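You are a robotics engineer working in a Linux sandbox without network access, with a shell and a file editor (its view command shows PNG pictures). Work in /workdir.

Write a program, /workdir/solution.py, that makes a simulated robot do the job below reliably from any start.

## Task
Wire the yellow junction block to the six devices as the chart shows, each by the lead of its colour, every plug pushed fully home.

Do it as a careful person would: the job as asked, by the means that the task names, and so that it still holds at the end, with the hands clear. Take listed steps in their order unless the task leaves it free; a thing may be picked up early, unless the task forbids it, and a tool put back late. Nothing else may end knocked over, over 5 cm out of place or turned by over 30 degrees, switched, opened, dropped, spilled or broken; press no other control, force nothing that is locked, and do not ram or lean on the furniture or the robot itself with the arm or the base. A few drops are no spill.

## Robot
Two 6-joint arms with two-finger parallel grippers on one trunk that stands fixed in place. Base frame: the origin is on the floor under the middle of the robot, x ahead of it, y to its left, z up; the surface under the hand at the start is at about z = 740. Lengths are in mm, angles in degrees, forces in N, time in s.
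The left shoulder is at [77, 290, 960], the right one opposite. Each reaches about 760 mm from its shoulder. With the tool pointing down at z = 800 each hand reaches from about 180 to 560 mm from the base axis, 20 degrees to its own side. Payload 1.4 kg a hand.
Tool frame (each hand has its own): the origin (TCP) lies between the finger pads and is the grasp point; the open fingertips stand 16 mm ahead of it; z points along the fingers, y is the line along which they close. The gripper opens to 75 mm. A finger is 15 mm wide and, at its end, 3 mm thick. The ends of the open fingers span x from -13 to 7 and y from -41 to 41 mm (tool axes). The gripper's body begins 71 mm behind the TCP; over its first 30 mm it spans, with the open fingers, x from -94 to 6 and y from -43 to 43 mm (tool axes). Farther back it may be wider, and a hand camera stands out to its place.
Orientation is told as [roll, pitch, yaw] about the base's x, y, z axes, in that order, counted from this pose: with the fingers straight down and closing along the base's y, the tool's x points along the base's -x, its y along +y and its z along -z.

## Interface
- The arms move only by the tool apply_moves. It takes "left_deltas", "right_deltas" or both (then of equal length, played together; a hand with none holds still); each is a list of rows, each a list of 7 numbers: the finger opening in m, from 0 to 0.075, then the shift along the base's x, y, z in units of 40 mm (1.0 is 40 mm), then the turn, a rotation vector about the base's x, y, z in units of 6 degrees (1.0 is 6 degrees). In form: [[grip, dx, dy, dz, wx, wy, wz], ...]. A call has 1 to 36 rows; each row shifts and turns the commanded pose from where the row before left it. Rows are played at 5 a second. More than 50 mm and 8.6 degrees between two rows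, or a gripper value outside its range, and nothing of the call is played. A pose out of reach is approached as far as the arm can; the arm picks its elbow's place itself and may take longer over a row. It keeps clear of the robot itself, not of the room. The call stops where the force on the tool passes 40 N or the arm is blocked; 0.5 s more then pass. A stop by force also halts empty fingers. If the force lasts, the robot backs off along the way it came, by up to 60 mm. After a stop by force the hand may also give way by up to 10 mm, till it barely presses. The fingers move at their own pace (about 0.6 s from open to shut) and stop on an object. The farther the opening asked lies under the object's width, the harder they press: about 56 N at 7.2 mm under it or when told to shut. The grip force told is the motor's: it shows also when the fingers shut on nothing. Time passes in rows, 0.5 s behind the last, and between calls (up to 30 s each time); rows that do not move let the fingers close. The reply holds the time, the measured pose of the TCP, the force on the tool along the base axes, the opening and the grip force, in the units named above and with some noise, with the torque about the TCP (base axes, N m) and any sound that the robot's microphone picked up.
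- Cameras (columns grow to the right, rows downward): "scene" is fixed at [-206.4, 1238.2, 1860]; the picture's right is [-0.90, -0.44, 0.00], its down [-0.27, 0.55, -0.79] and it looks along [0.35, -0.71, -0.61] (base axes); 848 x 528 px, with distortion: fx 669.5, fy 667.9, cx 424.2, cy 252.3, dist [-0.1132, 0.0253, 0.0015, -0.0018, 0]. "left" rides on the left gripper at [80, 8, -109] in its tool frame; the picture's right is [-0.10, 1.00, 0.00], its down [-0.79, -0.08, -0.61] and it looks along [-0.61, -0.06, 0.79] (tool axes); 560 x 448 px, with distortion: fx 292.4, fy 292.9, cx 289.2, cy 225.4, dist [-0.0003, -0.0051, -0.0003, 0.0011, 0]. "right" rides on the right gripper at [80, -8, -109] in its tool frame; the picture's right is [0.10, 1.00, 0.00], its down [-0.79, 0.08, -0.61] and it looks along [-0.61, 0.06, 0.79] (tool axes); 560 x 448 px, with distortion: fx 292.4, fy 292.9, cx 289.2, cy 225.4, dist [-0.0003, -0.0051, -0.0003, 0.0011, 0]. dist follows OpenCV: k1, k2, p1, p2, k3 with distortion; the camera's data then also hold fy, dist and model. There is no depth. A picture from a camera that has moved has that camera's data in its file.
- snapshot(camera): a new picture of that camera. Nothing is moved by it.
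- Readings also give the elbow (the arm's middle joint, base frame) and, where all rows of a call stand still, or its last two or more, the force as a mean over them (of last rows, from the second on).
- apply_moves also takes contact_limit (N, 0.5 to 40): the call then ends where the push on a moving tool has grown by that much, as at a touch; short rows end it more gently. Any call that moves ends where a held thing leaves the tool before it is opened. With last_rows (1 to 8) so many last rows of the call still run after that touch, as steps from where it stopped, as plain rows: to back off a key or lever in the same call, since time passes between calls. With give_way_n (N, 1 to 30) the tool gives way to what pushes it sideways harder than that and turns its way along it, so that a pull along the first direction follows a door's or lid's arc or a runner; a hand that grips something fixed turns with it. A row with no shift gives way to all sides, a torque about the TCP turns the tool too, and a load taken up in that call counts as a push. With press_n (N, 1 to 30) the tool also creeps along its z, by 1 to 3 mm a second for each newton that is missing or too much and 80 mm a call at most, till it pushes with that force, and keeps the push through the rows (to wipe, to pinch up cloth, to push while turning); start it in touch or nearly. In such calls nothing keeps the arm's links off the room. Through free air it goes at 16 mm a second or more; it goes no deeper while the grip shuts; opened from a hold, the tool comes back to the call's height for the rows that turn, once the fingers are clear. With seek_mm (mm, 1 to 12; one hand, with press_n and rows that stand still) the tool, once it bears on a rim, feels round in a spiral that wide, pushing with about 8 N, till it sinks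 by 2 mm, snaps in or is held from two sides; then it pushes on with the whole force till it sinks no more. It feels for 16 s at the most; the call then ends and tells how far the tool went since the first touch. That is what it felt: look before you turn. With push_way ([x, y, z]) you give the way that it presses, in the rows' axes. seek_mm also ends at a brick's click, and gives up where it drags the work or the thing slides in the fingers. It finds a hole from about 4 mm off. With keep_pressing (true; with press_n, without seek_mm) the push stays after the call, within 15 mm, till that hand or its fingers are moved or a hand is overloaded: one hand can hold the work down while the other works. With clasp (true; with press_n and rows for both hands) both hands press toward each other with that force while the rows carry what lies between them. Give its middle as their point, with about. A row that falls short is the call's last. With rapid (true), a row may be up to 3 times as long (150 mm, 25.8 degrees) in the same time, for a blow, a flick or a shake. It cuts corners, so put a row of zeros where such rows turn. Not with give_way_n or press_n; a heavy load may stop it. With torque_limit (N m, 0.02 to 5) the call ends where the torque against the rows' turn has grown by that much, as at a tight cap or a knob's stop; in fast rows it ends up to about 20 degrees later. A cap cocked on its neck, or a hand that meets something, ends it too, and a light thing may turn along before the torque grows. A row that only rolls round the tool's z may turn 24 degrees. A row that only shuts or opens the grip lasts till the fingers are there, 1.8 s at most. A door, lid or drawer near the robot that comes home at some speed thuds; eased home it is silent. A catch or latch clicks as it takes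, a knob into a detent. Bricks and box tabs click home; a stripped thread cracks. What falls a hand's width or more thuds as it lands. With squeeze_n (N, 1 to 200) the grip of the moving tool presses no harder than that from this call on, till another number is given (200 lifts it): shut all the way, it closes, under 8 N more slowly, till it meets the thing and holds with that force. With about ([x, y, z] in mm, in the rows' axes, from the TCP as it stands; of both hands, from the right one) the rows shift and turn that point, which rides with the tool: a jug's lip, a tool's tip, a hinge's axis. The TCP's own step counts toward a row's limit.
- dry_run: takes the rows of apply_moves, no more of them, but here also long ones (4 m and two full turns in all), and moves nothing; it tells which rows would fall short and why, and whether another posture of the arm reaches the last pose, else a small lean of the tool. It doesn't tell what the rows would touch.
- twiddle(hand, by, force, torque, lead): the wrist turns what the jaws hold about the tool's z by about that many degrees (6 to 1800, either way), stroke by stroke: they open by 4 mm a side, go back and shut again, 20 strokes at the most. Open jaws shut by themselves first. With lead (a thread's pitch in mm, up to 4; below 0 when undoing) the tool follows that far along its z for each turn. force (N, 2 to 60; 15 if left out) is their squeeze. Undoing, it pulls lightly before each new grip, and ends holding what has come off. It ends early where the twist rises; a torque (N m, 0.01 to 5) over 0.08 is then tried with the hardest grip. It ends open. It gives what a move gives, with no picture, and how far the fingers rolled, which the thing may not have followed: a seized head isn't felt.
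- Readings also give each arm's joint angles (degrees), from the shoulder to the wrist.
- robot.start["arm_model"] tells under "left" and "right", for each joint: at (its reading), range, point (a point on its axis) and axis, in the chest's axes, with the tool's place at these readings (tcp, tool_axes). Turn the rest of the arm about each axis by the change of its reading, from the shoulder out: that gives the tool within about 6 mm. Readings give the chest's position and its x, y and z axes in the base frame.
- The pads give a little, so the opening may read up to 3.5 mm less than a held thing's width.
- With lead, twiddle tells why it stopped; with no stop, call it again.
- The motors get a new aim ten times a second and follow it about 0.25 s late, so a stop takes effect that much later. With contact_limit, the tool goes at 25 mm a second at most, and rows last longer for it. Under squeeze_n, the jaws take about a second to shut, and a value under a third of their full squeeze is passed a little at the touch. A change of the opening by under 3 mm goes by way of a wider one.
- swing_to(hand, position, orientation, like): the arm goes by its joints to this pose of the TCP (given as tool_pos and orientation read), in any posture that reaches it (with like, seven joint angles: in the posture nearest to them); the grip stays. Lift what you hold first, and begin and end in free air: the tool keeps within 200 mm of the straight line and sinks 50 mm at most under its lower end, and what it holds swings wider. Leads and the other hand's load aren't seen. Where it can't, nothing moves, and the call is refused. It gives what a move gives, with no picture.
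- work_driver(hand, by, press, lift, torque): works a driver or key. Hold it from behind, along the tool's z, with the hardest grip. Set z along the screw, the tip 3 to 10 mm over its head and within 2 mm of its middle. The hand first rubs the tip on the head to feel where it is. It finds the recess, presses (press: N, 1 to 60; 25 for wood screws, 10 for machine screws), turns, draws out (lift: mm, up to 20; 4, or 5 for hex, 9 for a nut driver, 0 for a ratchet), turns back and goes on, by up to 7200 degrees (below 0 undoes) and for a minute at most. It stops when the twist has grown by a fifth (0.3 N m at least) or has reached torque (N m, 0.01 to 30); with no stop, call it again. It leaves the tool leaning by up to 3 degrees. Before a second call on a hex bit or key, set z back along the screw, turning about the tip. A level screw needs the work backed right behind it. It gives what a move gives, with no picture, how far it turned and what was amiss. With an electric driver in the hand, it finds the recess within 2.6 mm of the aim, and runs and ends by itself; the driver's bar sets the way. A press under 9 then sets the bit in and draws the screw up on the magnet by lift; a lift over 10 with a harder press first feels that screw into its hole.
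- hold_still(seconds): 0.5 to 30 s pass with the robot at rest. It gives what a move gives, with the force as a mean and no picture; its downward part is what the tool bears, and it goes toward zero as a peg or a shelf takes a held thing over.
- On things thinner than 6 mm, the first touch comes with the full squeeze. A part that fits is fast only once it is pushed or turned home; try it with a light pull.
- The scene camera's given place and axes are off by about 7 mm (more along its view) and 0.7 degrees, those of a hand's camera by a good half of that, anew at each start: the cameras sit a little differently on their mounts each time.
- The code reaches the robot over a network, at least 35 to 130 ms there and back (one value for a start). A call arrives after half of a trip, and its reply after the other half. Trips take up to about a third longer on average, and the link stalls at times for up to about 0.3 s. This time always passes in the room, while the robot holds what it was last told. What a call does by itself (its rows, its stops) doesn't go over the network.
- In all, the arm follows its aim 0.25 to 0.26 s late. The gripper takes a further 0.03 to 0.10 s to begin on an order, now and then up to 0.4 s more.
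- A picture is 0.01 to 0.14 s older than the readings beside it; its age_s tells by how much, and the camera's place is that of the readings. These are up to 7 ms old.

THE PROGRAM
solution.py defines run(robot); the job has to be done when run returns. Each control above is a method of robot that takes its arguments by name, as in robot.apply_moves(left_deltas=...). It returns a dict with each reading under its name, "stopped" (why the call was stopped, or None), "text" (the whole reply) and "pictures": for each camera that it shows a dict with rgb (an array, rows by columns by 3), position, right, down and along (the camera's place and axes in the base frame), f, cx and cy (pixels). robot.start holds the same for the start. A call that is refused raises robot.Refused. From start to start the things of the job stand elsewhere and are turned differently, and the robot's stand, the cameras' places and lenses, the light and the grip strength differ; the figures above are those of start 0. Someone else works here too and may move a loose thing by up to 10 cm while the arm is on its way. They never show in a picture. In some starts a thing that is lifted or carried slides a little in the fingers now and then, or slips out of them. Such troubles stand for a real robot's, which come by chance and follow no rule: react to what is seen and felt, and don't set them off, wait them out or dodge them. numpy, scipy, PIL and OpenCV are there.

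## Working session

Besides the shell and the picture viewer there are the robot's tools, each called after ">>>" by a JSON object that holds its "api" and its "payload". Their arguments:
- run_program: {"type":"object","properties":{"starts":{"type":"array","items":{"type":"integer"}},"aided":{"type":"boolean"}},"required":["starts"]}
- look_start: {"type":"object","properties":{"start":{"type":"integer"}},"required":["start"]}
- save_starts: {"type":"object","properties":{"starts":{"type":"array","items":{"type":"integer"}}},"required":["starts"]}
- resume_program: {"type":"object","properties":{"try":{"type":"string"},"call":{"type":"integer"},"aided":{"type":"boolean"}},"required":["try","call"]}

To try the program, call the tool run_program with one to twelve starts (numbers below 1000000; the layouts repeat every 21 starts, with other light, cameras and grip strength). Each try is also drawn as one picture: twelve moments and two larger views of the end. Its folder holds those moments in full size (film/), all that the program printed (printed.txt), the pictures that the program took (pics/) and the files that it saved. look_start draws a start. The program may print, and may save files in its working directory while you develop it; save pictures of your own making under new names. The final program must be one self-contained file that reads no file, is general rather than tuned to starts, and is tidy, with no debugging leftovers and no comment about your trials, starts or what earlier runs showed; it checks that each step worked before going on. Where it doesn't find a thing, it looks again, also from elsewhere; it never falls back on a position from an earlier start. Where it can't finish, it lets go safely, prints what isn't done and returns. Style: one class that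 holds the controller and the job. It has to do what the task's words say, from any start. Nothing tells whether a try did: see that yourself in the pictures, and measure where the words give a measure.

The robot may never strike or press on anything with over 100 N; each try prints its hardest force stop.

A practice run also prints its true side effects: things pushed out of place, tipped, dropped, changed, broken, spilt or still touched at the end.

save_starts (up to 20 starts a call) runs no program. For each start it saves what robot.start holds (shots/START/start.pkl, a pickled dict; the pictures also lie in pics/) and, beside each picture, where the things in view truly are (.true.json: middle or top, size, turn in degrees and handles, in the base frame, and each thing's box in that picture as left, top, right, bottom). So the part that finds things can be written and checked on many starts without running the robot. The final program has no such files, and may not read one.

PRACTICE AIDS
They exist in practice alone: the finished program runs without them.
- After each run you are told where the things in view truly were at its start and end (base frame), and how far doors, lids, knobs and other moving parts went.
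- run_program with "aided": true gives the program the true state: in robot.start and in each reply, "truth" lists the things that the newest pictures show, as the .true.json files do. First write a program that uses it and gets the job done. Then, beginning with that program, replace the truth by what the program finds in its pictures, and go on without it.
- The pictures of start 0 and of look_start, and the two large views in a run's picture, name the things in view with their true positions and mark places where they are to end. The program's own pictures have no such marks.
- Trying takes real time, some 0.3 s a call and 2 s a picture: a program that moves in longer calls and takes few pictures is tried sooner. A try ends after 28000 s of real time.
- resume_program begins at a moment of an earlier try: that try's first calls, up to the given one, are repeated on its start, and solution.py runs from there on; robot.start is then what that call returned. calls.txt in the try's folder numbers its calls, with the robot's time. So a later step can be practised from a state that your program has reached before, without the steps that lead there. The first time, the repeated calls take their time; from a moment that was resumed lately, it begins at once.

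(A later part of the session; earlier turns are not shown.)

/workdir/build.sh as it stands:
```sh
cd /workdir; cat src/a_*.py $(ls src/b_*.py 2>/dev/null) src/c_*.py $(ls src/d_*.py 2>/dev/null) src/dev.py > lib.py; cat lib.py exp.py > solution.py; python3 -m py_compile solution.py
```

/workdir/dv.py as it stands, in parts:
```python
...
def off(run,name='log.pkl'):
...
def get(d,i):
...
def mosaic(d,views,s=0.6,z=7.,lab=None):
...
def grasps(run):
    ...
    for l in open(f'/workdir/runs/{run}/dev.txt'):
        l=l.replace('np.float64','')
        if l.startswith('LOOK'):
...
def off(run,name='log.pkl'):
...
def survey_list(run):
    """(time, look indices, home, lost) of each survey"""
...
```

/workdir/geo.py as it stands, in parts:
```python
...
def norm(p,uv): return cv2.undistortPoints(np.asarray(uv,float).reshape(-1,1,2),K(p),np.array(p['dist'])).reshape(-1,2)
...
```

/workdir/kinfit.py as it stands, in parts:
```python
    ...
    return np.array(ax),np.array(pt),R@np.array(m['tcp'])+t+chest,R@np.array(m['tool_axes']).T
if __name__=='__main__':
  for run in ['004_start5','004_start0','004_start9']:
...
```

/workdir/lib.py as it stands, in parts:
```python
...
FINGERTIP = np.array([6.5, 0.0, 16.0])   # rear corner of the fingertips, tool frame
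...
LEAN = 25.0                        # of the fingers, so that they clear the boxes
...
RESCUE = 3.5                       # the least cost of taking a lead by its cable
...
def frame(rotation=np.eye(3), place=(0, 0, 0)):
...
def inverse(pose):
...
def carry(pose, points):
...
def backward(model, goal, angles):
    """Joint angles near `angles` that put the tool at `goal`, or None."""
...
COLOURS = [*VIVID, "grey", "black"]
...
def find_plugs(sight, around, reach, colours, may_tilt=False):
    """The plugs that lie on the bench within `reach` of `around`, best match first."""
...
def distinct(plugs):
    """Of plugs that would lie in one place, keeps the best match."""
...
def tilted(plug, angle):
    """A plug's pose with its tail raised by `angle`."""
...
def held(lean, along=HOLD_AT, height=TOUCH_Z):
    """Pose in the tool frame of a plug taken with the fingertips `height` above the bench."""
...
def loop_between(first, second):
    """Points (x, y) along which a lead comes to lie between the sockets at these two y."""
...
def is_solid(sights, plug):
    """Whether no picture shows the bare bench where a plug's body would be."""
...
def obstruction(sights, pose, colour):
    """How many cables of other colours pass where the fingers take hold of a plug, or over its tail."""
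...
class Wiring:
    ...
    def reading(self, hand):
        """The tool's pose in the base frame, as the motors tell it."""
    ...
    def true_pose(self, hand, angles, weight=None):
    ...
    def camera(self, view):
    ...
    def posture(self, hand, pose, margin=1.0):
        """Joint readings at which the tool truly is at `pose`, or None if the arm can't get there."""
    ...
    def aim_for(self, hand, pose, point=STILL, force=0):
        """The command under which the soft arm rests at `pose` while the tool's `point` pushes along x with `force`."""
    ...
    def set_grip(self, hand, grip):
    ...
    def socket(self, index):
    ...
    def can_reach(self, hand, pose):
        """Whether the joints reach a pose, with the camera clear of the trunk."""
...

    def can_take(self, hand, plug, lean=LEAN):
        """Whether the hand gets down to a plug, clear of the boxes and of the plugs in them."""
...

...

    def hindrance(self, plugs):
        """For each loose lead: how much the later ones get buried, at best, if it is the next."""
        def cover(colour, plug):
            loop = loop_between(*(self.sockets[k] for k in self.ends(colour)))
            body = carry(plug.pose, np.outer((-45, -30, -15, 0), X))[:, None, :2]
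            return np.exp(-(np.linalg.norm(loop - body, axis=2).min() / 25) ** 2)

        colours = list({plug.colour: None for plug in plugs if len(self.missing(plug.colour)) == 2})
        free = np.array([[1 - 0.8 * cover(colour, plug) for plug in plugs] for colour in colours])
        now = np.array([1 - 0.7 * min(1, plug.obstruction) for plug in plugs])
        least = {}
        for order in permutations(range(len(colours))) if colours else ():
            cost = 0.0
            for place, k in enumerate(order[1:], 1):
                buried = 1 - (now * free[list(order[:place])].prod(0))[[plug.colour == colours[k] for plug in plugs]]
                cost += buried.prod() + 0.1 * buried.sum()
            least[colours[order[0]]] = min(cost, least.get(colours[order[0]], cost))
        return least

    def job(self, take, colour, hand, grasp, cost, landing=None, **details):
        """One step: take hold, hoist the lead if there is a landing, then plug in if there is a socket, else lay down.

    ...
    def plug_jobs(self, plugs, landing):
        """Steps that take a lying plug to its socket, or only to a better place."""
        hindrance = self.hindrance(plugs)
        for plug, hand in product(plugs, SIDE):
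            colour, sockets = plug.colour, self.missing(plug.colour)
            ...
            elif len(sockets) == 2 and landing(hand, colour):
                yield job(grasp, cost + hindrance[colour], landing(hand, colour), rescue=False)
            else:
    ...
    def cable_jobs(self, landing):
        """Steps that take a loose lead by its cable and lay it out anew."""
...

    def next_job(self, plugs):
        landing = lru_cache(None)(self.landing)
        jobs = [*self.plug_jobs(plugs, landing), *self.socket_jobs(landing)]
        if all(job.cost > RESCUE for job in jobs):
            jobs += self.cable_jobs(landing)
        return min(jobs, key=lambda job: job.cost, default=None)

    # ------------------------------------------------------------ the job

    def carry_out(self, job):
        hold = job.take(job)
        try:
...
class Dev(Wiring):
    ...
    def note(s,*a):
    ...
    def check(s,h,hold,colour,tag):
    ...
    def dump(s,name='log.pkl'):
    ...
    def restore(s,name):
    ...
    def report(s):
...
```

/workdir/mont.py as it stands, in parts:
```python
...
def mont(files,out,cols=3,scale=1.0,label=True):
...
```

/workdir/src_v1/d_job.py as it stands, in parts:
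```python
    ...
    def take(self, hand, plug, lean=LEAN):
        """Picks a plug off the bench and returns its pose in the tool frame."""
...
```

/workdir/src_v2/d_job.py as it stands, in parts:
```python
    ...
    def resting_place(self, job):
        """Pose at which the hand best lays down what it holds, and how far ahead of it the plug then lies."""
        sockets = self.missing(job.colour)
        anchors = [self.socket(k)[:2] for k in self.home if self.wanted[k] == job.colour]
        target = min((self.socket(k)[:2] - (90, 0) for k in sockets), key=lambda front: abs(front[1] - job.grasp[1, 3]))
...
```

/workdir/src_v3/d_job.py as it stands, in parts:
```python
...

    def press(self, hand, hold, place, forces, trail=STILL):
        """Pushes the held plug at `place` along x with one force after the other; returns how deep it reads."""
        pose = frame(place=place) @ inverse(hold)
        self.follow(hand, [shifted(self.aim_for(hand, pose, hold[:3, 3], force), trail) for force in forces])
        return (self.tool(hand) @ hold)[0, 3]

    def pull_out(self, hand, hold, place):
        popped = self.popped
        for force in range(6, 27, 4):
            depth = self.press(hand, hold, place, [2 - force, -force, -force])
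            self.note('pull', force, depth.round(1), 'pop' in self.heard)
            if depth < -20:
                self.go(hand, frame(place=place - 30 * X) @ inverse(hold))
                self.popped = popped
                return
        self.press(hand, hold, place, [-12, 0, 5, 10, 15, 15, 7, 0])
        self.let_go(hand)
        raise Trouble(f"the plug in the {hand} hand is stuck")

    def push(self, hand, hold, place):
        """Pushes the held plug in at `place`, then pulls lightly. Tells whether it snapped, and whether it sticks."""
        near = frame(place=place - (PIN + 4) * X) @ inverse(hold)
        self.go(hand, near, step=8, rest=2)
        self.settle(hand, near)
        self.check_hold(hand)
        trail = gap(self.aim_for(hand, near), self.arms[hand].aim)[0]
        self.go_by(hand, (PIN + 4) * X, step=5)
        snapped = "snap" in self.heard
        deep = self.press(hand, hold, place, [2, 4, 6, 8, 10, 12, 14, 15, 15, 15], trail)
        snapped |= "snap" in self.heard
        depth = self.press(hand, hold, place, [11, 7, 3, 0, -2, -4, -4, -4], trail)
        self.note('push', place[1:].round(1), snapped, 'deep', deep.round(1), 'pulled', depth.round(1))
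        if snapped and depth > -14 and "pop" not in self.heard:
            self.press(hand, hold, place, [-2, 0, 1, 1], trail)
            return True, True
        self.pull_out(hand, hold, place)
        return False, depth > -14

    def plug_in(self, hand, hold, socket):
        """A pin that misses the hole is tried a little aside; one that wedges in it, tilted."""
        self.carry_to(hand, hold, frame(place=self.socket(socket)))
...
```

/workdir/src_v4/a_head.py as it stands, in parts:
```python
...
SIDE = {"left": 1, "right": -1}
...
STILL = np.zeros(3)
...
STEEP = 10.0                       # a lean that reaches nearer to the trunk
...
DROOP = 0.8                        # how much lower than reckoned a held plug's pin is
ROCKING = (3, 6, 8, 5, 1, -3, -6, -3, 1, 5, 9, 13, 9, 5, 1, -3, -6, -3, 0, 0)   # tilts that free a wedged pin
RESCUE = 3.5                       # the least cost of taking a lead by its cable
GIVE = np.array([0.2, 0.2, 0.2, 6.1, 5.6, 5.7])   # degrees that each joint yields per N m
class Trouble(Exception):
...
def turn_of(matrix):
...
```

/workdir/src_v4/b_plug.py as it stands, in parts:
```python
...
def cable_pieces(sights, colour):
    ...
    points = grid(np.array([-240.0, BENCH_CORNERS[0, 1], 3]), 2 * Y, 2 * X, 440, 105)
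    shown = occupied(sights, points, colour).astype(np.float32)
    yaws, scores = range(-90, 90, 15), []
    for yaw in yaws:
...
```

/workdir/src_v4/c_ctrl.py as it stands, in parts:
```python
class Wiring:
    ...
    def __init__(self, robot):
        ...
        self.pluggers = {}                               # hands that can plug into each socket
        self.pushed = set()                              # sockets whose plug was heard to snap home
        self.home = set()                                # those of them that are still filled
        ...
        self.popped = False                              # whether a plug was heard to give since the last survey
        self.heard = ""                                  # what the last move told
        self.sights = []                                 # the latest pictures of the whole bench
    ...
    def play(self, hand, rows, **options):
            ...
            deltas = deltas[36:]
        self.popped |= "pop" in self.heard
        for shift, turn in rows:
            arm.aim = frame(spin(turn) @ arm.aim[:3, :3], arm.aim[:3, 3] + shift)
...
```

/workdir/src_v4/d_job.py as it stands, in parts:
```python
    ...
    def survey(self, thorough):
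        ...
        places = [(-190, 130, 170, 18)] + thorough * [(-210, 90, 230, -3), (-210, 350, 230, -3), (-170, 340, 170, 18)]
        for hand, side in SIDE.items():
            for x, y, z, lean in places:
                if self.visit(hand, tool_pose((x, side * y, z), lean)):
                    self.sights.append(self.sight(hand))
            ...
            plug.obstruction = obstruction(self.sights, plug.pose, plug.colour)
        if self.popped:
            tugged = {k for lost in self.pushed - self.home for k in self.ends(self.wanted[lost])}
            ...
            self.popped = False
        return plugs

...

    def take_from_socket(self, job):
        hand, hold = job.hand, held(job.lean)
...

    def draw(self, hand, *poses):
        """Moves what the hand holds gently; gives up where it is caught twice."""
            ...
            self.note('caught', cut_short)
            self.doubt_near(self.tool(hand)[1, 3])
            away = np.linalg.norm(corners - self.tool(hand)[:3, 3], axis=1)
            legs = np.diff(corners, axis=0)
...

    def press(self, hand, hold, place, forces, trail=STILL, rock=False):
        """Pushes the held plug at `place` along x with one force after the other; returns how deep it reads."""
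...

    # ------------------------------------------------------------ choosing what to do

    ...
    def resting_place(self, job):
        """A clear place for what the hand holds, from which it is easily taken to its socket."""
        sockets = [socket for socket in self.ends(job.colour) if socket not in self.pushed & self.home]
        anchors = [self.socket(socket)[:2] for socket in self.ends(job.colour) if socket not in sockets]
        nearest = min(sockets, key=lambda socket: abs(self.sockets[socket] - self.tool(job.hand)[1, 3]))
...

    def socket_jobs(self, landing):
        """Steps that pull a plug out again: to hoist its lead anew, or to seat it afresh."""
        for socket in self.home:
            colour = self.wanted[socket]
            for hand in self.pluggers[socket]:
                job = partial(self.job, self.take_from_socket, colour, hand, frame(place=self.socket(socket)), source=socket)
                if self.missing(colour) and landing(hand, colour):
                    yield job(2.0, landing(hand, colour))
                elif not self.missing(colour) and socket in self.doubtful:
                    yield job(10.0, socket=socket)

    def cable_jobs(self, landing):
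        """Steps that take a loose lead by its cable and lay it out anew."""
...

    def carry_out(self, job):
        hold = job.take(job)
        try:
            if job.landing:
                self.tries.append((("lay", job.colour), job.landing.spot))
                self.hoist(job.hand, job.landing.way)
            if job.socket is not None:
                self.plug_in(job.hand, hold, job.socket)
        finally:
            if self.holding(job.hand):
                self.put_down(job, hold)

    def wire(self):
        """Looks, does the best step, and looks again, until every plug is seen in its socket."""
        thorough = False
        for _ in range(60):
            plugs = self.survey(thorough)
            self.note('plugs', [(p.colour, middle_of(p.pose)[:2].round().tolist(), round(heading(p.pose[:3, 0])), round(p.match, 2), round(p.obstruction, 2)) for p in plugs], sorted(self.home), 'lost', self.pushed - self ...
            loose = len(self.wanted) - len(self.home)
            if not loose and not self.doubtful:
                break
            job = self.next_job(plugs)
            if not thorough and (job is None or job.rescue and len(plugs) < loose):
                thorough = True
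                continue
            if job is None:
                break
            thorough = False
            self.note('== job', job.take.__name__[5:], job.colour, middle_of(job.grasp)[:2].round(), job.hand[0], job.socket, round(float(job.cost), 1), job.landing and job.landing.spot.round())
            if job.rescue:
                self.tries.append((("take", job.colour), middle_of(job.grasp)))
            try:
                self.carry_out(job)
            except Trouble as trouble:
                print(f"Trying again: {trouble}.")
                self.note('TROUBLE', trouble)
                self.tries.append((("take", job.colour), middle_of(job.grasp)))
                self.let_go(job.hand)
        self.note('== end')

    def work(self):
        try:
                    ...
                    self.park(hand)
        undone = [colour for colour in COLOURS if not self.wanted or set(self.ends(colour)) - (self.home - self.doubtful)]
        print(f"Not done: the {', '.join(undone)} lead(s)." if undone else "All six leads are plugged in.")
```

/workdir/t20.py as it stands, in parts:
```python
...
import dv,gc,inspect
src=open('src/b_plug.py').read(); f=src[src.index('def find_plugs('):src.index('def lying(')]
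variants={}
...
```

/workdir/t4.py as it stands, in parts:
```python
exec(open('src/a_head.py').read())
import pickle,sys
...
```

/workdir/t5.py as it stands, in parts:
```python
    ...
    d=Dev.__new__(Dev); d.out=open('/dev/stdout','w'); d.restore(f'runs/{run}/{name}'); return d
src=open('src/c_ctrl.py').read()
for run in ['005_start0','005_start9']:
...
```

View /workdir/tmp/a.png

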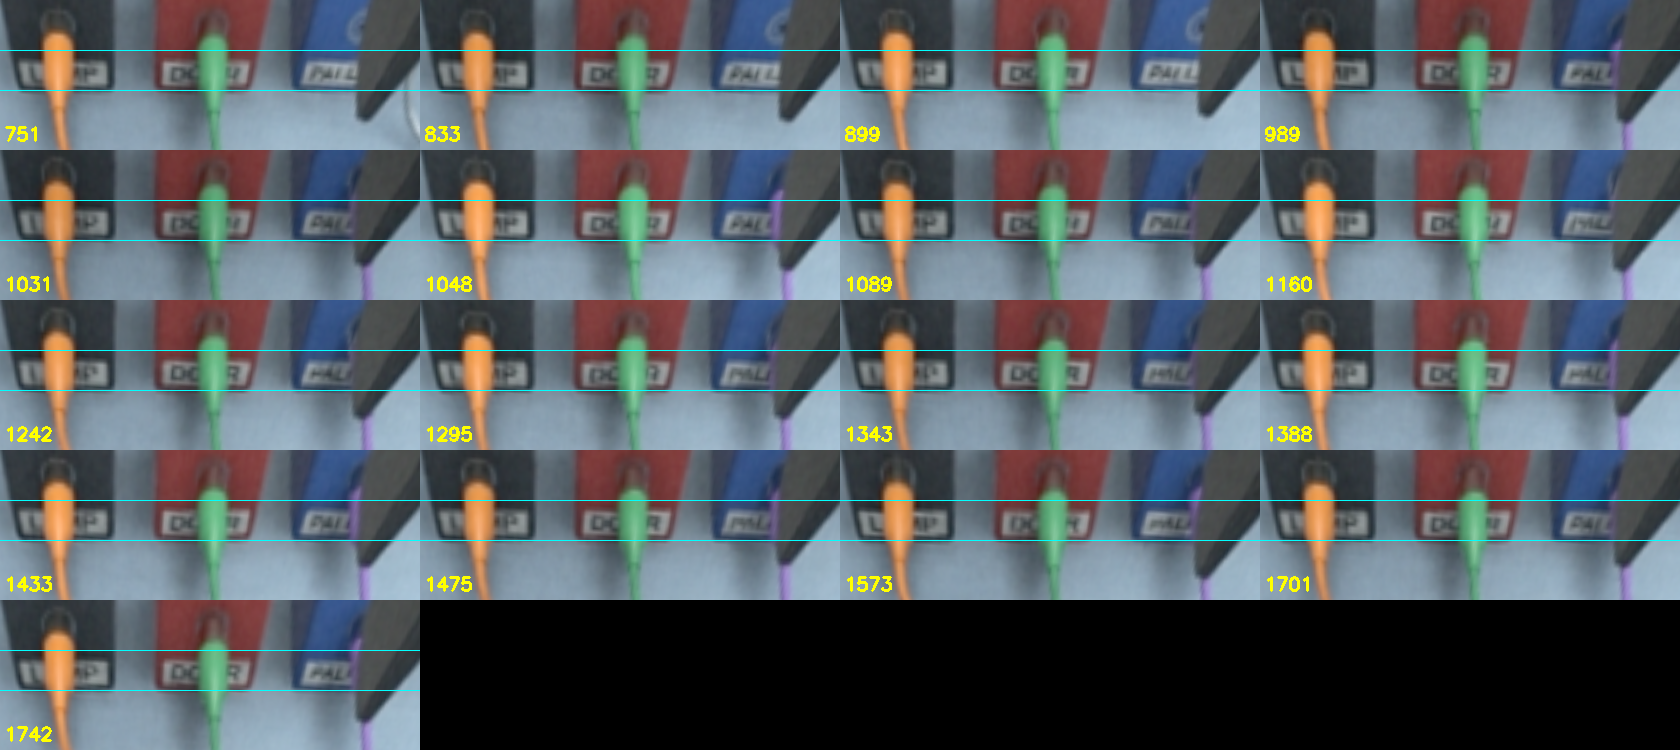

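```bash
cd /workdir && grep -h -B1 "pull 1[48]" runs/01[679]*/dev.txt | grep tcp | cut -c1-110 | head; cat > t22.py <<'EOF'
from dv import *
d=off('020_start182','cal.pkl')
hold=held(LEAN)
for k in sorted(d.wanted,key=lambda k:-d.sockets[k]):
  for h in d.pluggers[k]:
    out=[]
    for f in (-10,-14,-18,-22):
        a=d.aim_for(h,frame(place=d.socket(k))@inverse(hold),hold[:3,3],f)
        ang=backward(d.arms[h].model,a,d.posture(h,frame(place=d.socket(k))@inverse(hold)))
        T=d.true_pose(h,ang); out.append((carry(T,FINGERTIP).round().tolist(), round(carry(T@hold,-45*X)[2])))
    ok=[t for t in (-10,-6,-3,5,10,14) if d.posture(h,frame(place=d.socket(k))@inverse(tilted(hold,t))) is not None]
    print(round(d.sockets[k]),h[0],out,ok)
EOF
python3 t22.py
```

```text
  t 622.4 l n 3 {} tcp [-77.3 -50.   31.8] lag [-12.5   7.7  -4.5] F [2.3, -1.6, 4.0] w 12.6 50.3 
  t 836.8 r n 3 {} tcp [-92.2 -68.6  51. ] lag [-3.   0.7 -1.1] F [2.0, 1.5, -1.0] w 12.6 49.9 
  t 270.9 r n 3 {} tcp [ -34.5 -190.5   43.8] lag [-61.1 -11.9 -18.1] F [11.3, 1.0, 3.6] w 12.5 56.2 
  t 272.1 r n 3 {} tcp [ -37.4 -190.7   41.7] lag [-69.3 -11.8 -18.5] F [13.3, -2.0, 5.7] w 12.5 55.9 
  t 1292.7 l n 3 {} tcp [-90.  104.   39.2] lag [-6.4  0.2 -1.9] F [-1.7, 0.2, 0.8] w 12.5 56.1  heard: pop
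  t 637.3 r n 3 {} tcp [ -93.9 -107.    38.1] lag [-1.8  0.5 -0.3] F [-1.6, -1.4, 0.0] w 12.6 52.3  heard: pop
347 l [([-90.0, 343.0, 21.0], 31), ([-102.0, 343.0, 20.0], 30), ([-111.0, 345.0, 18.0], 29), ([-114.0, 347.0, 17.0], 28)] [-10, -6, -3, 5, 10, 14]
269 l [([-90.0, 271.0, 21.0], 31), ([-102.0, 271.0, 20.0], 30), ([-111.0, 271.0, 18.0], 29), ([-114.0, 272.0, 16.0], 27)] [-10, -6, -3, 5, 10, 14]
192 l [([-89.0, 199.0, 21.0], 31), ([-101.0, 199.0, 20.0], 30), ([-111.0, 198.0, 18.0], 29), ([-114.0, 196.0, 17.0], 28)] [-10, -6, -3, 5, 10, 14]
95 l [([-88.0, 107.0, 22.0], 31), ([-100.0, 107.0, 21.0], 31), ([-112.0, 106.0, 20.0], 30), ([-116.0, 102.0, 18.0], 29)] [-10, -6, -3, 5, 10, 14]
57 l [([-87.0, 71.0, 22.0], 32), ([-99.0, 70.0, 21.0], 31), ([-112.0, 70.0, 20.0], 31), ([-117.0, 65.0, 19.0], 30)] [-10, -6, -3, 5, 10, 14]
57 r [([-81.0, 44.0, 25.0], 34), ([-97.0, 44.0, 24.0], 34), ([-111.0, 46.0, 24.0], 35), ([-120.0, 45.0, 24.0], 35)] [5, 10, 14]
19 l [([-86.0, 34.0, 23.0], 32), ([-99.0, 33.0, 21.0], 32), ([-111.0, 32.0, 21.0], 32), ([-119.0, 28.0, 20.0], 31)] [-10, -6, -3, 5, 10, 14]
19 r [([-83.0, 5.0, 24.0], 33), ([-98.0, 6.0, 23.0], 33), ([-111.0, 8.0, 23.0], 34), ([-121.0, 7.0, 23.0], 34)] [-6, -3, 5, 10, 14]
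-19 l [([-85.0, -3.0, 23.0], 33), ([-98.0, -4.0, 22.0], 32), ([-111.0, -5.0, 21.0], 32), ([-120.0, -9.0, 21.0], 32)] [-10, -6, -3, 5, 10, 14]
-19 r [([-84.0, -34.0, 24.0], 33), ([-98.0, -32.0, 23.0], 33), ([-111.0, -30.0, 22.0], 33), ([-121.0, -29.0, 22.0], 34)] [-10, -6, -3, 5, 10, 14]
-57 l [([-85.0, -40.0, 24.0], 33), ([-98.0, -42.0, 23.0], 33), ([-111.0, -43.0, 22.0], 33), ([-121.0, -46.0, 22.0], 33)] [-6, -3, 5, 10, 14]
-57 r [([-86.0, -71.0, 23.0], 33), ([-98.0, -69.0, 22.0], 32), ([-111.0, -68.0, 21.0], 32), ([-121.0, -64.0, 21.0], 33)] [-10, -6, -3, 5, 10, 14]
-95 r [([-86.0, -108.0, 23.0], 32), ([-99.0, -106.0, 22.0], 32), ([-111.0, -105.0, 21.0], 32), ([-120.0, -101.0, 20.0], 32)] [-10, -6, -3, 5, 10, 14]
-191 r [([-88.0, -199.0, 22.0], 31), ([-100.0, -198.0, 20.0], 31), ([-112.0, -197.0, 19.0], 30), ([-116.0, -193.0, 18.0], 29)] [-10, -6, -3, 5, 10, 14]
-267 r [([-89.0, -270.0, 21.0], 31), ([-101.0, -270.0, 20.0], 30), ([-111.0, -269.0, 19.0], 29), ([-114.0, -267.0, 17.0], 28)] [-10, -6, -3, 5, 10, 14]
-343 r [([-89.0, -341.0, 21.0], 31), ([-101.0, -340.0, 20.0], 30), ([-111.0, -340.0, 18.0], 29), ([-113.0, -340.0, 17.0], 28)] [-10, -6, -3, 5, 10, 14]
```

```bash
cd /workdir && cat > ed.py <<'EOF'
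import re
def sub(f,a,b,n=1):
    s=open(f).read(); assert s.count(a)==n,(f,a,s.count(a)); open(f,'w').write(s.replace(a,b))
def cut(f,a,b,new):
    s=open(f).read(); i=s.index(a); j=s.index(b,i+1); open(f,'w').write(s[:i]+new+s[j:])
A,B,C,D='src/a_head.py','src/b_plug.py','src/c_ctrl.py','src/d_job.py'
EOF
cat > t23.py <<'EOF'
from ed import *
cut(A,'ROCKING =','RESCUE =','''SEAT = -3.5                        # x of the collar's front when a plug is home
PUSH = [2, 4, 6, 8, 10, 12, 14, 15, 15, 15]    # forces in N, a row each
LIGHT_PULL = [11, 7, 3, 0, -2, -4, -4, -4]
EASE_OFF = [11, 7, 4, 2, 1, 1]
ROCKING = (5, 10, -3, -6, 14)      # tilts that free a wedged pin
''')
cut(C,'        self.pushed = set()','        self.heard = ""  ','''        self.pushed = set()                              # sockets that a plug was pushed into
        self.home = set()                                # those of them that are still filled
        self.firm = set()                                # those pressed home since a lead was last handled
''')
sub(C,'''        self.popped |= "pop" in self.heard
''','''        if "pop" in self.heard:
            self.firm.clear()
''')
sub(D,'''        for hand, side in SIDE.items():
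            for x, y, z, lean in places:
                if self.visit(hand, tool_pose((x, side * y, z), lean)):''','''        for hand in sorted(SIDE, key=lambda hand: self.tool(hand)[2, 3]):
            for x, y, z, lean in places:
                if self.visit(hand, tool_pose((x, SIDE[hand] * y, z), lean)):''')
cut(D,'        if self.popped:','        return plugs','')
cut(D,'    def take_from_socket','    def draw(','''    def grip_in_socket(self, hand, socket):
        """Shuts the fingers on the plug in a socket; returns its pose in the tool frame."""
        hold = held(LEAN)
        pose = frame(place=self.socket(socket) + SEAT * X) @ inverse(hold)
        self.go(hand, shifted(pose, (-40, 0, 90)), shifted(pose, (-10, 0, 30)), grip=AJAR, rest=1)
        self.move(hand, pose, step=4, contact_limit=9, rest=2)
        if np.linalg.norm(gap(self.tool(hand), pose)[0]) > 6:
            raise Trouble(f"something is in the way of the {hand} fingers")
        self.settle(hand, pose)
        self.shut_on(hand, PLUG_WIDTHS)
        return hold

    def take_from_socket(self, job):
        hold = self.grip_in_socket(job.hand, job.source)
        self.pull_out(job.hand, hold, self.socket(job.source))
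        self.pushed.remove(job.source)
        self.home.remove(job.source)
        return hold

''')
sub(D,'''            self.doubt_near(self.tool(hand)[1, 3])
''','')
cut(D,'    def press(','    # ------------------------------------------------------------ choosing','''    def press(self, hand, hold, place, forces, trail=STILL):
        """Pushes the held plug at `place` along x with one force after the other; returns how deep it reads."""
        aims = [self.aim_for(hand, frame(place=place) @ inverse(hold), hold[:3, 3], force) for force in forces]
        self.follow(hand, [shifted(aim, trail) for aim in aims])
        return (self.tool(hand) @ hold)[0, 3]

    def pull_out(self, hand, hold, place):
        for force in range(6, 27, 4):
            depth = self.press(hand, hold, place, [2 - force, -force, -force])
            self.note('pull', force, depth.round(1), 'pop' in self.heard)
            if depth < -20:
                self.go(hand, frame(place=place - 30 * X) @ inverse(hold))
                return
        self.press(hand, hold, place, [-12, *PUSH, *EASE_OFF])
        self.let_go(hand)
        raise Trouble(f"the plug in the {hand} hand is stuck")

    def bears_pull(self, hand, hold, place, trail):
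        depth = self.press(hand, hold, place, LIGHT_PULL, trail)
        self.note('pulled', depth.round(1))
        return depth > -14 and "pop" not in self.heard

    def rock(self, hand, hold, place, trail):
        """Tilts a wedged plug to and fro while pushing; returns the hold at which it snaps home, or None."""
        self.press(hand, hold, place, PUSH[:-2], trail)
        for rocked in (hold, *(tilted(hold, tilt) for tilt in ROCKING)):
            if rocked is not hold and self.posture(hand, frame(place=place) @ inverse(rocked)) is not None:
                self.press(hand, rocked, place, PUSH[-3:], trail)
            if "snap" in self.heard:
                return rocked
        self.press(hand, hold, place, [PUSH[-1], *EASE_OFF], trail)
        return None

    def push(self, hand, hold, place):
        """Pushes the held plug in at `place`. It is in if it snaps and bears a light pull."""
        near = frame(place=place - (PIN + 4) * X) @ inverse(hold)
        self.go(hand, near, step=8, rest=2)
        self.settle(hand, near)
        self.check_hold(hand)
        trail = gap(self.aim_for(hand, near), self.arms[hand].aim)[0]
        self.follow(hand, [shifted(self.aim_for(hand, frame(place=place) @ inverse(hold)), trail)], step=5)
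        heard = self.heard
        self.press(hand, hold, place, PUSH, trail)
        seated = hold if "snap" in heard + self.heard else None
        self.note('push', place[1:].round(1), seated is not None)
        if seated is None and self.bears_pull(hand, hold, place, trail):
            seated = self.rock(hand, hold, place, trail)
            self.note('push rocked', seated is not None and turn_of(hold[:3, :3].T @ seated[:3, :3]).round())
        if seated is not None and self.bears_pull(hand, seated, place, trail):
            self.press(hand, seated, place, [-1, *PUSH[:-1], *EASE_OFF], trail)
            return True
        self.pull_out(hand, hold, place)
        return False

    def plug_in(self, hand, hold, socket):
        """Plugs in what the hand holds; a pin that misses the hole is tried a little aside."""
        self.carry_to(hand, hold, frame(place=self.socket(socket)))
        self.check(hand, hold, self.wanted[socket], 'carried')
        centre = self.socket_seen(hand, hold, socket) + DROOP * Z
        self.pushed.add(socket)
        if not any(self.push(hand, hold, centre + 2.5 * shift) for shift in (STILL, Z, -Z, Y, -Y)):
            self.pushed.remove(socket)
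            self.tries.append(("plug", self.socket(socket)))
            raise Trouble(f"the {self.wanted[socket]} plug did not go in")
        self.let_go(hand)

    def press_home(self, hand, socket):
        """Takes a plug squarely and presses it home, for a tug at its lead may have drawn it back unheard."""
        hold = self.grip_in_socket(hand, socket)
        place = self.socket(socket) + SEAT * X
        trail = gap(self.aim_for(hand, frame(place=place) @ inverse(hold)), self.arms[hand].aim)[0]
        depth = self.press(hand, hold, place, PUSH + EASE_OFF, trail)
        self.note('push home', socket, depth.round(1), 'snap' in self.heard)
        if "snap" not in self.heard:
            self.firm.add(socket)
        self.let_go(hand)

''')
sub(D,'''        sockets = [socket for socket in self.ends(job.colour) if socket not in self.pushed & self.home]
''','''        sockets = self.missing(job.colour)
''')
cut(D,'    def socket_jobs','    def cable_jobs','''    def socket_jobs(self, landing):
        """Steps that pull the plug of a half-wired lead out again, to hoist the lead anew."""
        for socket in self.home:
            colour = self.wanted[socket]
            for hand in self.pluggers[socket]:
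                if self.missing(colour) and landing(hand, colour):
                    yield self.job(self.take_from_socket, colour, hand, frame(place=self.socket(socket)), 2.0,
                                   landing(hand, colour), source=socket)

''')
cut(D,'    def carry_out','    def work(','''    def carry_out(self, job):
        self.firm.clear()
        hold = job.take(job)
        try:
            if job.landing:
                self.tries.append((("lay", job.colour), job.landing.spot))
                self.hoist(job.hand, job.landing.way)
            if job.socket is not None:
                self.plug_in(job.hand, hold, job.socket)
        finally:
            if self.holding(job.hand):
                self.put_down(job, hold)

    def attempt(self, hand, step, *arguments):
        """Whether a step works; if it doesn't, the hand lets go."""
        try:
            step(*arguments)
            return True
        except Trouble as trouble:
            print(f"Trying again: {trouble}.")
            self.note('TROUBLE', trouble)
            self.let_go(hand)
            return False

    def press_all(self, sockets):
        for hand in SIDE:
            for socket in sorted(sockets, key=lambda socket: self.sockets[socket]):
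                if hand == max(self.pluggers[socket], key=lambda own: SIDE[own] * self.sockets[socket]):
                    self.tries.append(("press", self.socket(socket)))
                    self.attempt(hand, self.press_home, hand, socket)
            self.park(hand)

    def wire(self):
        """Looks, does the best step, and looks again, until every plug is pressed home and seen in its socket."""
        thorough = False
        for _ in range(60):
            plugs = self.survey(thorough)
            self.note('plugs', [(p.colour, middle_of(p.pose)[:2].round().tolist(), round(heading(p.pose[:3, 0])), round(p.match, 2), round(p.obstruction, 2)) for p in plugs], sorted(self.home), 'lost', self.pushed - self.home, 'doubt', self.home - self.firm)
            loose = len(self.wanted) - len(self.home)
            job = self.next_job(plugs)
            thorough = not thorough and loose > 0 and (job is None or job.rescue and len(plugs) < loose)
            if thorough:
                continue
            if job is None:
                unpressed = [k for k in self.home - self.firm if self.tried("press", self.socket(k)) < 4]
                if not unpressed:
                    break
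                self.press_all(unpressed)
                continue
            self.note('== job', job.take.__name__[5:], job.colour, middle_of(job.grasp)[:2].round(), job.hand[0], job.socket, round(float(job.cost), 1), job.landing and job.landing.spot.round())
            worked = self.attempt(job.hand, self.carry_out, job)
            self.tries += [(("take", job.colour), middle_of(job.grasp))] * (job.rescue + (not worked))
        self.note('== end')

''')
sub(D,'(self.home - self.doubtful)','(self.home & self.firm)')
sub(B,'''    shown = occupied(sights, points, colour).astype(np.float32)
''','''    plans = np.array([seen_at(sight, sight.traces[colour], points) for sight in sights])
    in_view, plans = np.isfinite(plans), np.nan_to_num(plans)
    agreed = np.where(in_view, [cv2.dilate(plan, np.ones((5, 5), np.uint8)) for plan in plans], 1).min(0)
    shown = (agreed * ramp(plans.sum(0) / in_view.sum(0).clip(1), 0.1, 0.6)).astype(np.float32)
''')
EOF
python3 t23.py && sh build.sh && grep -n "doubtful\|popped" src/*.py; cat > t22.py <<'EOF'
from dv import *
ims=[]
for run,ts,col in (('020_start173',(1037,1013),'grey'),('020_start182',(1030,1047,1088),'black'),('019_start166',(900,),'grey')):
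  d,sv=survey_list(run)
  for tt in ts:
    t,looks,home,lost=min(sv,key=lambda e:abs(e[0]-tt)); 
    d.sights=[sight(d,get(d,i)) for i in looks]; d.home=set(home); d.firm=set()
    im=mosaic(d,[d.log[i] for i in looks[-4:]],0.9,lab=f'{run} {t} {len(looks)}')
    for p in cable_pieces(d.sights,col):
        ok=[(h[0],l) for h in SIDE for l in (LEAN,STEEP) if d.can_take(h,p,l)]
        m=middle_of(p); a=[(int((480-q[1])*.9),int((20-q[0])*.9)) for q in (m-8*p[:3,0],m+8*p[:3,0])]
        cv2.line(im,*a,(0,255,0) if ok else (0,0,255),2)
    ims.append(im)
mont(ims,'tmp/a.png',2)
EOF
python3 t22.py
```

```text
src/dev.py:50:        st={k:v for k,v in s.__dict__.items() if k not in('robot','out','reply','log','views','snap','sights','aided','popped','heard')}
```

View /workdir/tmp/a.png

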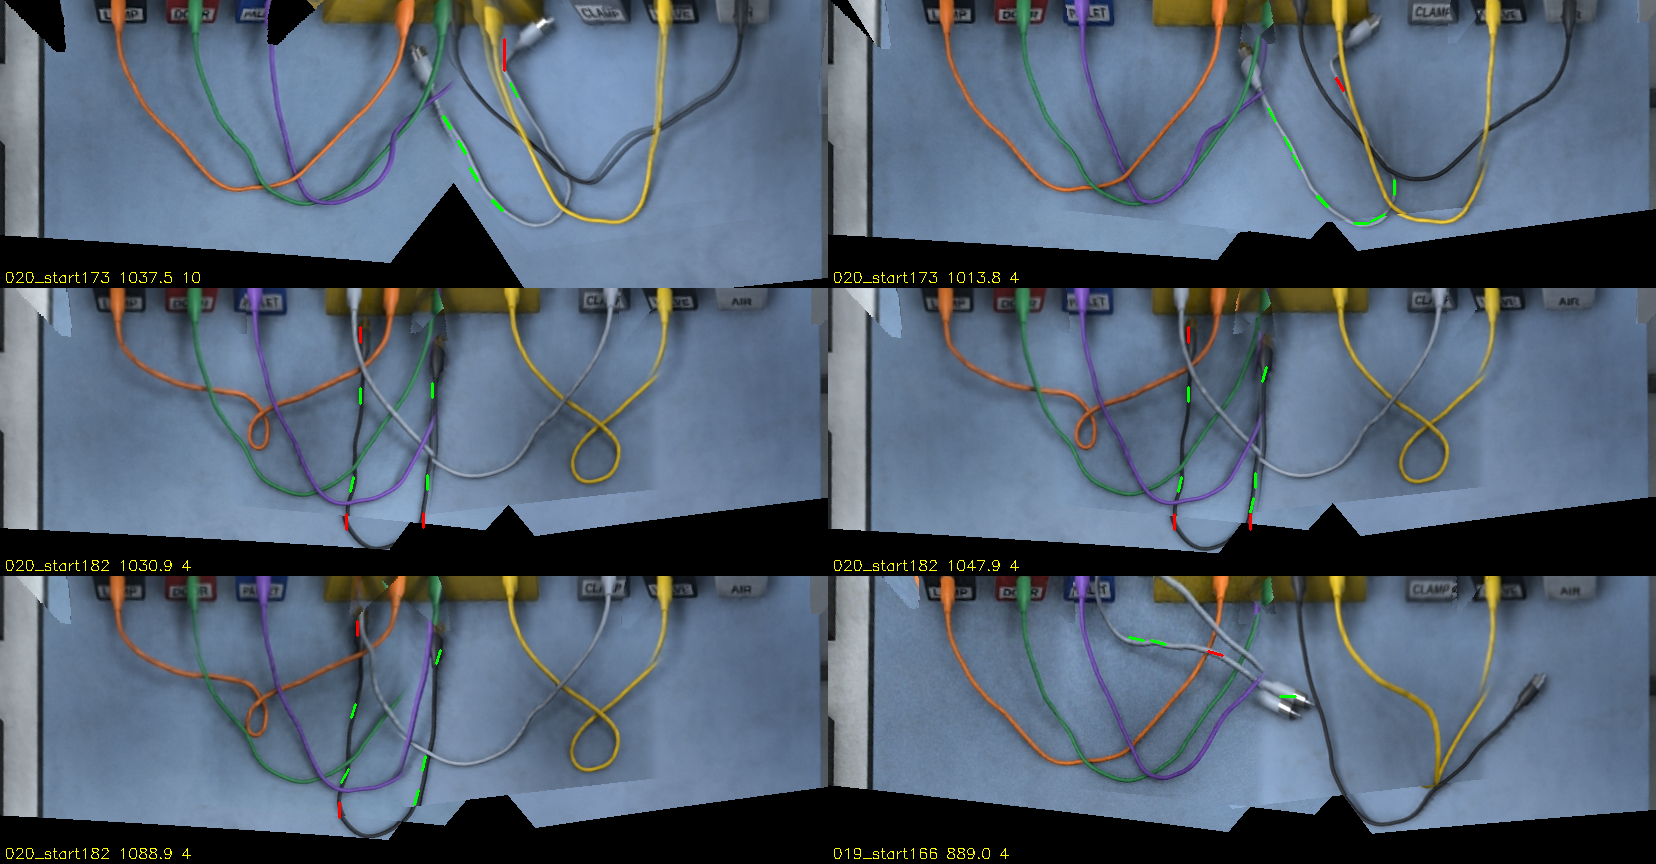

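```bash
cd /workdir && cat > t24.py <<'EOF'
from dv import *
import sys
def replay(run,times=None,n=99):
    d,sv=survey_list(run); d.firm=set(); d.tries=[]; d.note=lambda *a:None
    for t,looks,home,lost in sv:
        if times and min(abs(t-x) for x in times)>2: continue
        d.home=set(home); d.pushed=set(home)
        if any(len(d.missing(c))==1 for c in COLOURS) or len(home)>=10: continue
        n-=1
        if n<0: break
        d.sights=[sight(d,get(d,i)) for i in looks]
        colours=[c for c in COLOURS if d.missing(c)]
        found=distinct([p for s in d.sights for p in find_plugs(s,(-170,s.camera[1,3]),240,colours) if p.match>.75 and middle_of(p.pose)[0]<-22 and is_solid(d.sights,p)])
        plugs=[]
        for c in colours: plugs+=[p for p in found if p.colour==c][:2]
        for p in plugs: p.obstruction=obstruction(d.sights,p.pose,p.colour)
        landing=lru_cache(None)(d.landing); H=d.hindrance(plugs); jobs=list(d.plug_jobs(plugs,landing)); print(run,t,sorted(home))
        for c in colours:
            js=[j for j in jobs if j.colour==c]
            j=min(js,key=lambda j:j.cost,default=None)
            print('   ',c,[(middle_of(p.pose)[:2].round().tolist(),round(p.obstruction,1)) for p in plugs if p.colour==c],'hind',round(H.get(c,-1),2),j and (round(j.cost,2),j.hand[0],j.socket,j.landing and round(j.landing.cost,2)))
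if __name__=='__main__':
    replay('020_start182')
EOF
python3 t24.py 2>&1 | sed 's/np.float64//g'
```

```text
020_start182 79.0 []
    orange [([-198.0, 152.0], 0.0), ([-151.0, 222.0], 0.0)] hind 0.32 ((0.45), 'l', 11, (0.17))
    yellow [([-113.0, -172.0], 0.0), ([-96.0, -254.0], 0.0)] hind 0.3 ((0.44), 'r', 5, (0.18))
    green [([-112.0, -383.0], 0.0), ([-121.0, -301.0], 0.0)] hind 1.01 ((1.12), 'r', 2, (0.19))
    purple [([-111.0, 402.0], 0.0), ([-123.0, 319.0], 0.0)] hind 0.57 ((0.61), 'l', 3, (0.12))
    grey [([-71.0, -124.0], 0.0), ([-75.0, -40.0], 0.0)] hind 0.35 ((0.56), 'l', 0, (0.2))
    black [([-60.0, -8.0], 0.0), ([-66.0, 80.0], 0.0)] hind 0.34 ((0.52), 'r', 4, (0.17))
020_start182 207.7 [5, 7]
    orange [([-151.0, 222.0], 0.0), ([-197.0, 153.0], 0.0)] hind 0.33 ((0.46), 'l', 11, (0.17))
    green [([-112.0, -383.0], 0.0), ([-120.0, -301.0], 0.0)] hind 1.13 ((1.25), 'r', 2, (0.19))
    purple [([-111.0, 403.0], 0.0), ([-123.0, 320.0], 0.0)] hind 0.79 ((0.83), 'l', 3, (0.12))
    grey [([-75.0, -40.0], 0.0), ([-71.0, -122.0], 0.6)] hind 0.27 ((0.52), 'l', 0, (0.24))
    black [([-60.0, -9.0], 0.0), ([-65.0, 81.0], 0.0)] hind 0.47 ((0.64), 'r', 4, (0.16))
020_start182 334.1 [5, 7]
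    orange [([-88.0, 157.0], 0.0), ([-81.0, 358.0], 0.0)] hind 0.34 ((0.45), 'l', 1, (0.18))
    green [([-112.0, -384.0], 0.0), ([-121.0, -301.0], 0.0)] hind 0.38 ((0.62), 'r', 2, (0.32))
    purple [([-111.0, 402.0], 0.0), ([-123.0, 319.0], 0.0)] hind 0.58 ((0.64), 'l', 3, (0.14))
    grey [([-75.0, -40.0], 0.0), ([-70.0, -123.0], 0.6)] hind 0.24 ((0.5), 'l', 0, (0.24))
    black [([-61.0, -8.0], 0.0), ([-66.0, 79.0], 0.0)] hind 0.46 ((0.64), 'r', 4, (0.16))
020_start182 549.2 [1, 5, 7, 11]
    green [([-112.0, -383.0], 0.0), ([-121.0, -300.0], 0.0)] hind 0.4 ((0.72), 'r', 2, (0.39))
    purple [([-111.0, 402.0], 0.0), ([-123.0, 319.0], 0.2)] hind 1.14 ((1.34), 'l', 6, (0.27))
    grey [([-75.0, -40.0], 0.0), ([-70.0, -122.0], 0.6)] hind 0.22 ((0.47), 'l', 0, (0.24))
    black [([-59.0, -8.0], 0.0), ([-65.0, 75.0], 2.3)] hind 0.42 ((0.59), 'r', 4, (0.17))
020_start182 601.6 [1, 5, 7, 11]
    green [([-111.0, -383.0], 0.0), ([-120.0, -300.0], 0.0)] hind 0.7 ((1.06), 'r', 2, (0.43))
    purple [([-123.0, 318.0], 0.3), ([-111.0, 401.0], 0.0)] hind 1.73 ((1.91), 'l', 6, (0.26))
    grey [([-108.0, -36.0], 0.2), ([-125.0, -18.0], 0.3)] hind 0.38 ((1.25), 'l', 0, (0.25))
    black [([-68.0, 76.0], 3.6), ([-60.0, -6.0], 0.2)] hind 0.35 ((1.21), 'r', 4, (0.17))
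020_start182 750.6 [1, 2, 5, 7, 8, 11]
    purple [([-111.0, 402.0], 0.0), ([-123.0, 319.0], 0.2)] hind 1.65 ((1.83), 'l', 6, (0.26))
    grey [([-125.0, -18.0], 0.4), ([-108.0, -36.0], 0.2)] hind 0.32 ((1.28), 'l', 0, (0.25))
    black [([-58.0, -7.0], 0.3), ([-41.0, 75.0], 4.7)] hind 0.3 None
020_start182 899.1 [0, 1, 2, 5, 7, 8, 9, 11]
    purple [([-111.0, 402.0], 0.0), ([-123.0, 319.0], 0.3)] hind 0.56 ((0.65), 'l', 6, (0.17))
    black [([-62.0, -3.0], 0.2), ([-36.0, 76.0], 2.0)] hind 0.02 None
```

```bash
cd /workdir && cat > t23.py <<'EOF'
from ed import *
sub(D,'''        for socket in self.home:
            x, y, _ = carry(inverse(plug), self.socket(socket) - np.outer((10, 25, 42), X)).T
            if ((-55 < x) & (x < 6) & (np.abs(y) < 31)).any():
                return False
        return all(self.can_reach(hand, shifted(pose, height * Z)) for height in (0, 110))
''','''        return (not self.overhang(self.home, plug)
                and all(self.can_reach(hand, shifted(pose, height * Z)) for height in (0, 110)))
''')
sub(D,'''    def can_take(self''','''    def overhang(self, sockets, plug):
        """Whether plugs in these sockets keep the fingers from a lying plug."""
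        stubs = np.reshape([self.socket(k) - np.outer((10, 25, 42), X) for k in sockets], (-1, 3))
        x, y, _ = carry(inverse(plug), stubs).T
        return ((-55 < x) & (x < 6) & (np.abs(y) < 31)).any()

    def can_take(self''')
cut(D,'    def hindrance','    def job(','''    def hindrance(self, plugs):
        """For each loose lead: how much more the later ones get buried, at best, if it is the next."""
        def cover(colour, plug):
            loop = loop_between(*(self.sockets[k] for k in self.ends(colour)))
            body = carry(plug.pose, np.outer((-45, -30, -15, 0), X))[:, None, :2]
            return max(self.overhang(self.ends(colour), plug.pose),
                       0.8 * np.exp(-(np.linalg.norm(loop - body, axis=2).min() / 25) ** 2))

        colours = list({plug.colour: None for plug in plugs if len(self.missing(plug.colour)) == 2})
        free = np.array([[1 - cover(colour, plug) for plug in plugs] for colour in colours])
        now = np.array([1 - max(self.overhang(self.home, plug.pose), 0.7 * min(1, plug.obstruction)) for plug in plugs])
        least = {}
        for order in permutations(range(len(colours))) if colours else ():
            cost = 0.0
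            for place, k in enumerate(order[1:], 1):
                buried = 1 - (now * free[list(order[:place])].prod(0))[[plug.colour == colours[k] for plug in plugs]]
                cost += 0.1 * buried.sum() + buried.prod() + 2 * buried.prod() ** 4
            least[colours[order[0]]] = min(cost, least.get(colours[order[0]], cost))
        return {colour: cost - min(least.values()) for colour, cost in least.items()}

''')
sub(D,'''        hindrance = self.hindrance(plugs)
        for plug, hand''','''        for plug, hand''')
sub(D,'cost + hindrance[colour], landing','cost, landing')
cut(D,'    def next_job','    # ------------------------------------------------------------ the job','''    def next_job(self, plugs):
        def cost(job):
            return job.cost + hindrance.get(job.colour, 0)

        hindrance, landing = self.hindrance(plugs), lru_cache(None)(self.landing)
        jobs = [*self.plug_jobs(plugs, landing), *self.socket_jobs(landing)]
        if all(cost(job) > RESCUE for job in jobs):
            jobs += self.cable_jobs(landing)
        return min(jobs, key=cost, default=None)

''')
EOF
python3 t23.py && sh build.sh && sed -i 's/j and (round(j.cost,2)/j and (round(j.cost+H.get(c,0),2)/' t24.py && python3 t24.py 2>&1 | sed 's/np.float64//g' | cut -c1-140
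```

```text
020_start182 79.0 []
    orange [([-198.0, 152.0], 0.0), ([-151.0, 222.0], 0.0)] hind 0.0 ((0.13), 'l', 11, (0.17))
    yellow [([-113.0, -172.0], 0.0), ([-96.0, -254.0], 0.0)] hind 0.0 ((0.14), 'r', 5, (0.18))
    green [([-112.0, -383.0], 0.0), ([-121.0, -301.0], 0.0)] hind 1.01 ((1.12), 'r', 2, (0.19))
    purple [([-111.0, 402.0], 0.0), ([-123.0, 319.0], 0.0)] hind 0.26 ((0.3), 'l', 3, (0.12))
    grey [([-71.0, -124.0], 0.0), ([-75.0, -40.0], 0.0)] hind 0.05 ((0.26), 'l', 0, (0.2))
    black [([-60.0, -8.0], 0.0), ([-66.0, 80.0], 0.0)] hind 0.01 ((0.19), 'r', 4, (0.17))
020_start182 207.7 [5, 7]
    orange [([-151.0, 222.0], 0.0), ([-197.0, 153.0], 0.0)] hind 0.04 ((0.17), 'l', 11, (0.17))
    green [([-112.0, -383.0], 0.0), ([-120.0, -301.0], 0.0)] hind 1.16 ((1.28), 'r', 2, (0.19))
    purple [([-111.0, 403.0], 0.0), ([-123.0, 320.0], 0.0)] hind 0.52 ((0.56), 'l', 3, (0.12))
    grey [([-75.0, -40.0], 0.0), ([-71.0, -122.0], 0.6)] hind 0.0 ((0.25), 'l', 0, (0.24))
    black [([-60.0, -9.0], 0.0), ([-65.0, 81.0], 0.0)] hind 0.18 ((0.34), 'r', 4, (0.16))
020_start182 334.1 [5, 7]
    orange [([-88.0, 157.0], 0.0), ([-81.0, 358.0], 0.0)] hind 0.07 ((0.18), 'l', 1, (0.18))
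    green [([-112.0, -384.0], 0.0), ([-121.0, -301.0], 0.0)] hind 0.19 ((0.43), 'r', 2, (0.32))
    purple [([-111.0, 402.0], 0.0), ([-123.0, 319.0], 0.0)] hind 0.34 ((0.4), 'l', 3, (0.14))
    grey [([-75.0, -40.0], 0.0), ([-70.0, -123.0], 0.6)] hind 0.0 ((0.25), 'l', 0, (0.24))
    black [([-61.0, -8.0], 0.0), ([-66.0, 79.0], 0.0)] hind 0.19 ((0.37), 'r', 4, (0.16))
020_start182 549.2 [1, 5, 7, 11]
    green [([-112.0, -383.0], 0.0), ([-121.0, -300.0], 0.0)] hind 3.03 ((3.35), 'r', 2, (0.39))
    purple [([-111.0, 402.0], 0.0), ([-123.0, 319.0], 0.2)] hind 3.25 ((3.44), 'l', 6, (0.27))
    grey [([-75.0, -40.0], 0.0), ([-70.0, -122.0], 0.6)] hind 0.0 ((0.25), 'l', 0, (0.24))
    black [([-59.0, -8.0], 0.0), ([-65.0, 75.0], 2.3)] hind 0.19 ((0.36), 'r', 4, (0.17))
020_start182 601.6 [1, 5, 7, 11]
    green [([-111.0, -383.0], 0.0), ([-120.0, -300.0], 0.0)] hind 3.03 ((3.39), 'r', 2, (0.43))
    purple [([-123.0, 318.0], 0.3), ([-111.0, 401.0], 0.0)] hind 4.13 ((4.31), 'l', 6, (0.26))
    grey [([-108.0, -36.0], 0.2), ([-125.0, -18.0], 0.3)] hind 0.06 ((0.93), 'l', 0, (0.25))
    black [([-68.0, 76.0], 3.6), ([-60.0, -6.0], 0.2)] hind 0.0 ((0.85), 'r', 4, (0.17))
020_start182 750.6 [1, 2, 5, 7, 8, 11]
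    purple [([-111.0, 402.0], 0.0), ([-123.0, 319.0], 0.2)] hind 4.25 ((4.43), 'l', 6, (0.26))
    grey [([-125.0, -18.0], 0.4), ([-108.0, -36.0], 0.2)] hind 2.92 ((3.87), 'l', 0, (0.25))
    black [([-58.0, -7.0], 0.3), ([-41.0, 75.0], 4.7)] hind 0.0 None
020_start182 899.1 [0, 1, 2, 5, 7, 8, 9, 11]
    purple [([-111.0, 402.0], 0.0), ([-123.0, 319.0], 0.3)] hind 3.18 ((3.27), 'l', 6, (0.17))
    black [([-62.0, -3.0], 0.2), ([-36.0, 76.0], 2.0)] hind 0.0 None
```

```bash
cd /workdir && cat > exp.py <<'EOF'
RESUME=None
STRESS=True
class Run(Dev):
    def prepare(s):
        if s.robot.start['time']>1:
            s.restore(RESUME)
            for h in SIDE: s.arms[h].aim=s.reading(h)
        else:
            super().prepare(); s.report(); s.dump('cal.pkl')
        s.rng=np.random.default_rng(int(abs(sum(s.robot.start['left_tool_pos']))*10)); s.drops=1*STRESS
    def go(s,hand,*poses,**o):
        if s.__dict__.get('drops') and s.holding(hand) and o.get('step') in (48,12,20) and s.rng.random()<.12:
            s.drops-=1; s.note('TROUBLE drop',o.get('step')); s.set_grip(hand,20); s.move(hand,rest=5); s.check_hold(hand)
        return super().go(hand,*poses,**o)
    def plug_in(s,hand,hold,socket):
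        if STRESS and s.rng.random()<.25:
            e=s.rng.choice([-1,1])*s.rng.uniform(6,12); s.note('TROUBLE tilt error',round(e,1)); hold=tilted(hold,e)
        return super().plug_in(hand,hold,socket)
    def push(s,hand,hold,place):
        ok=super().push(hand,hold,place)
        if ok and STRESS and s.rng.random()<.25:
            f=s.rng.uniform(6,8.5); d=s.press(hand,hold,place,[-2,-4,-f,-f,-f,-5,-3,-2]); s.note('TROUBLE drawn back',round(f,1),d.round(1),'pop' in s.heard)
        return ok
def run(robot):
    d=Run(robot)
    try: d.work()
    finally: d.dump()
EOF
sh build.sh
```

```text
(no output)
```

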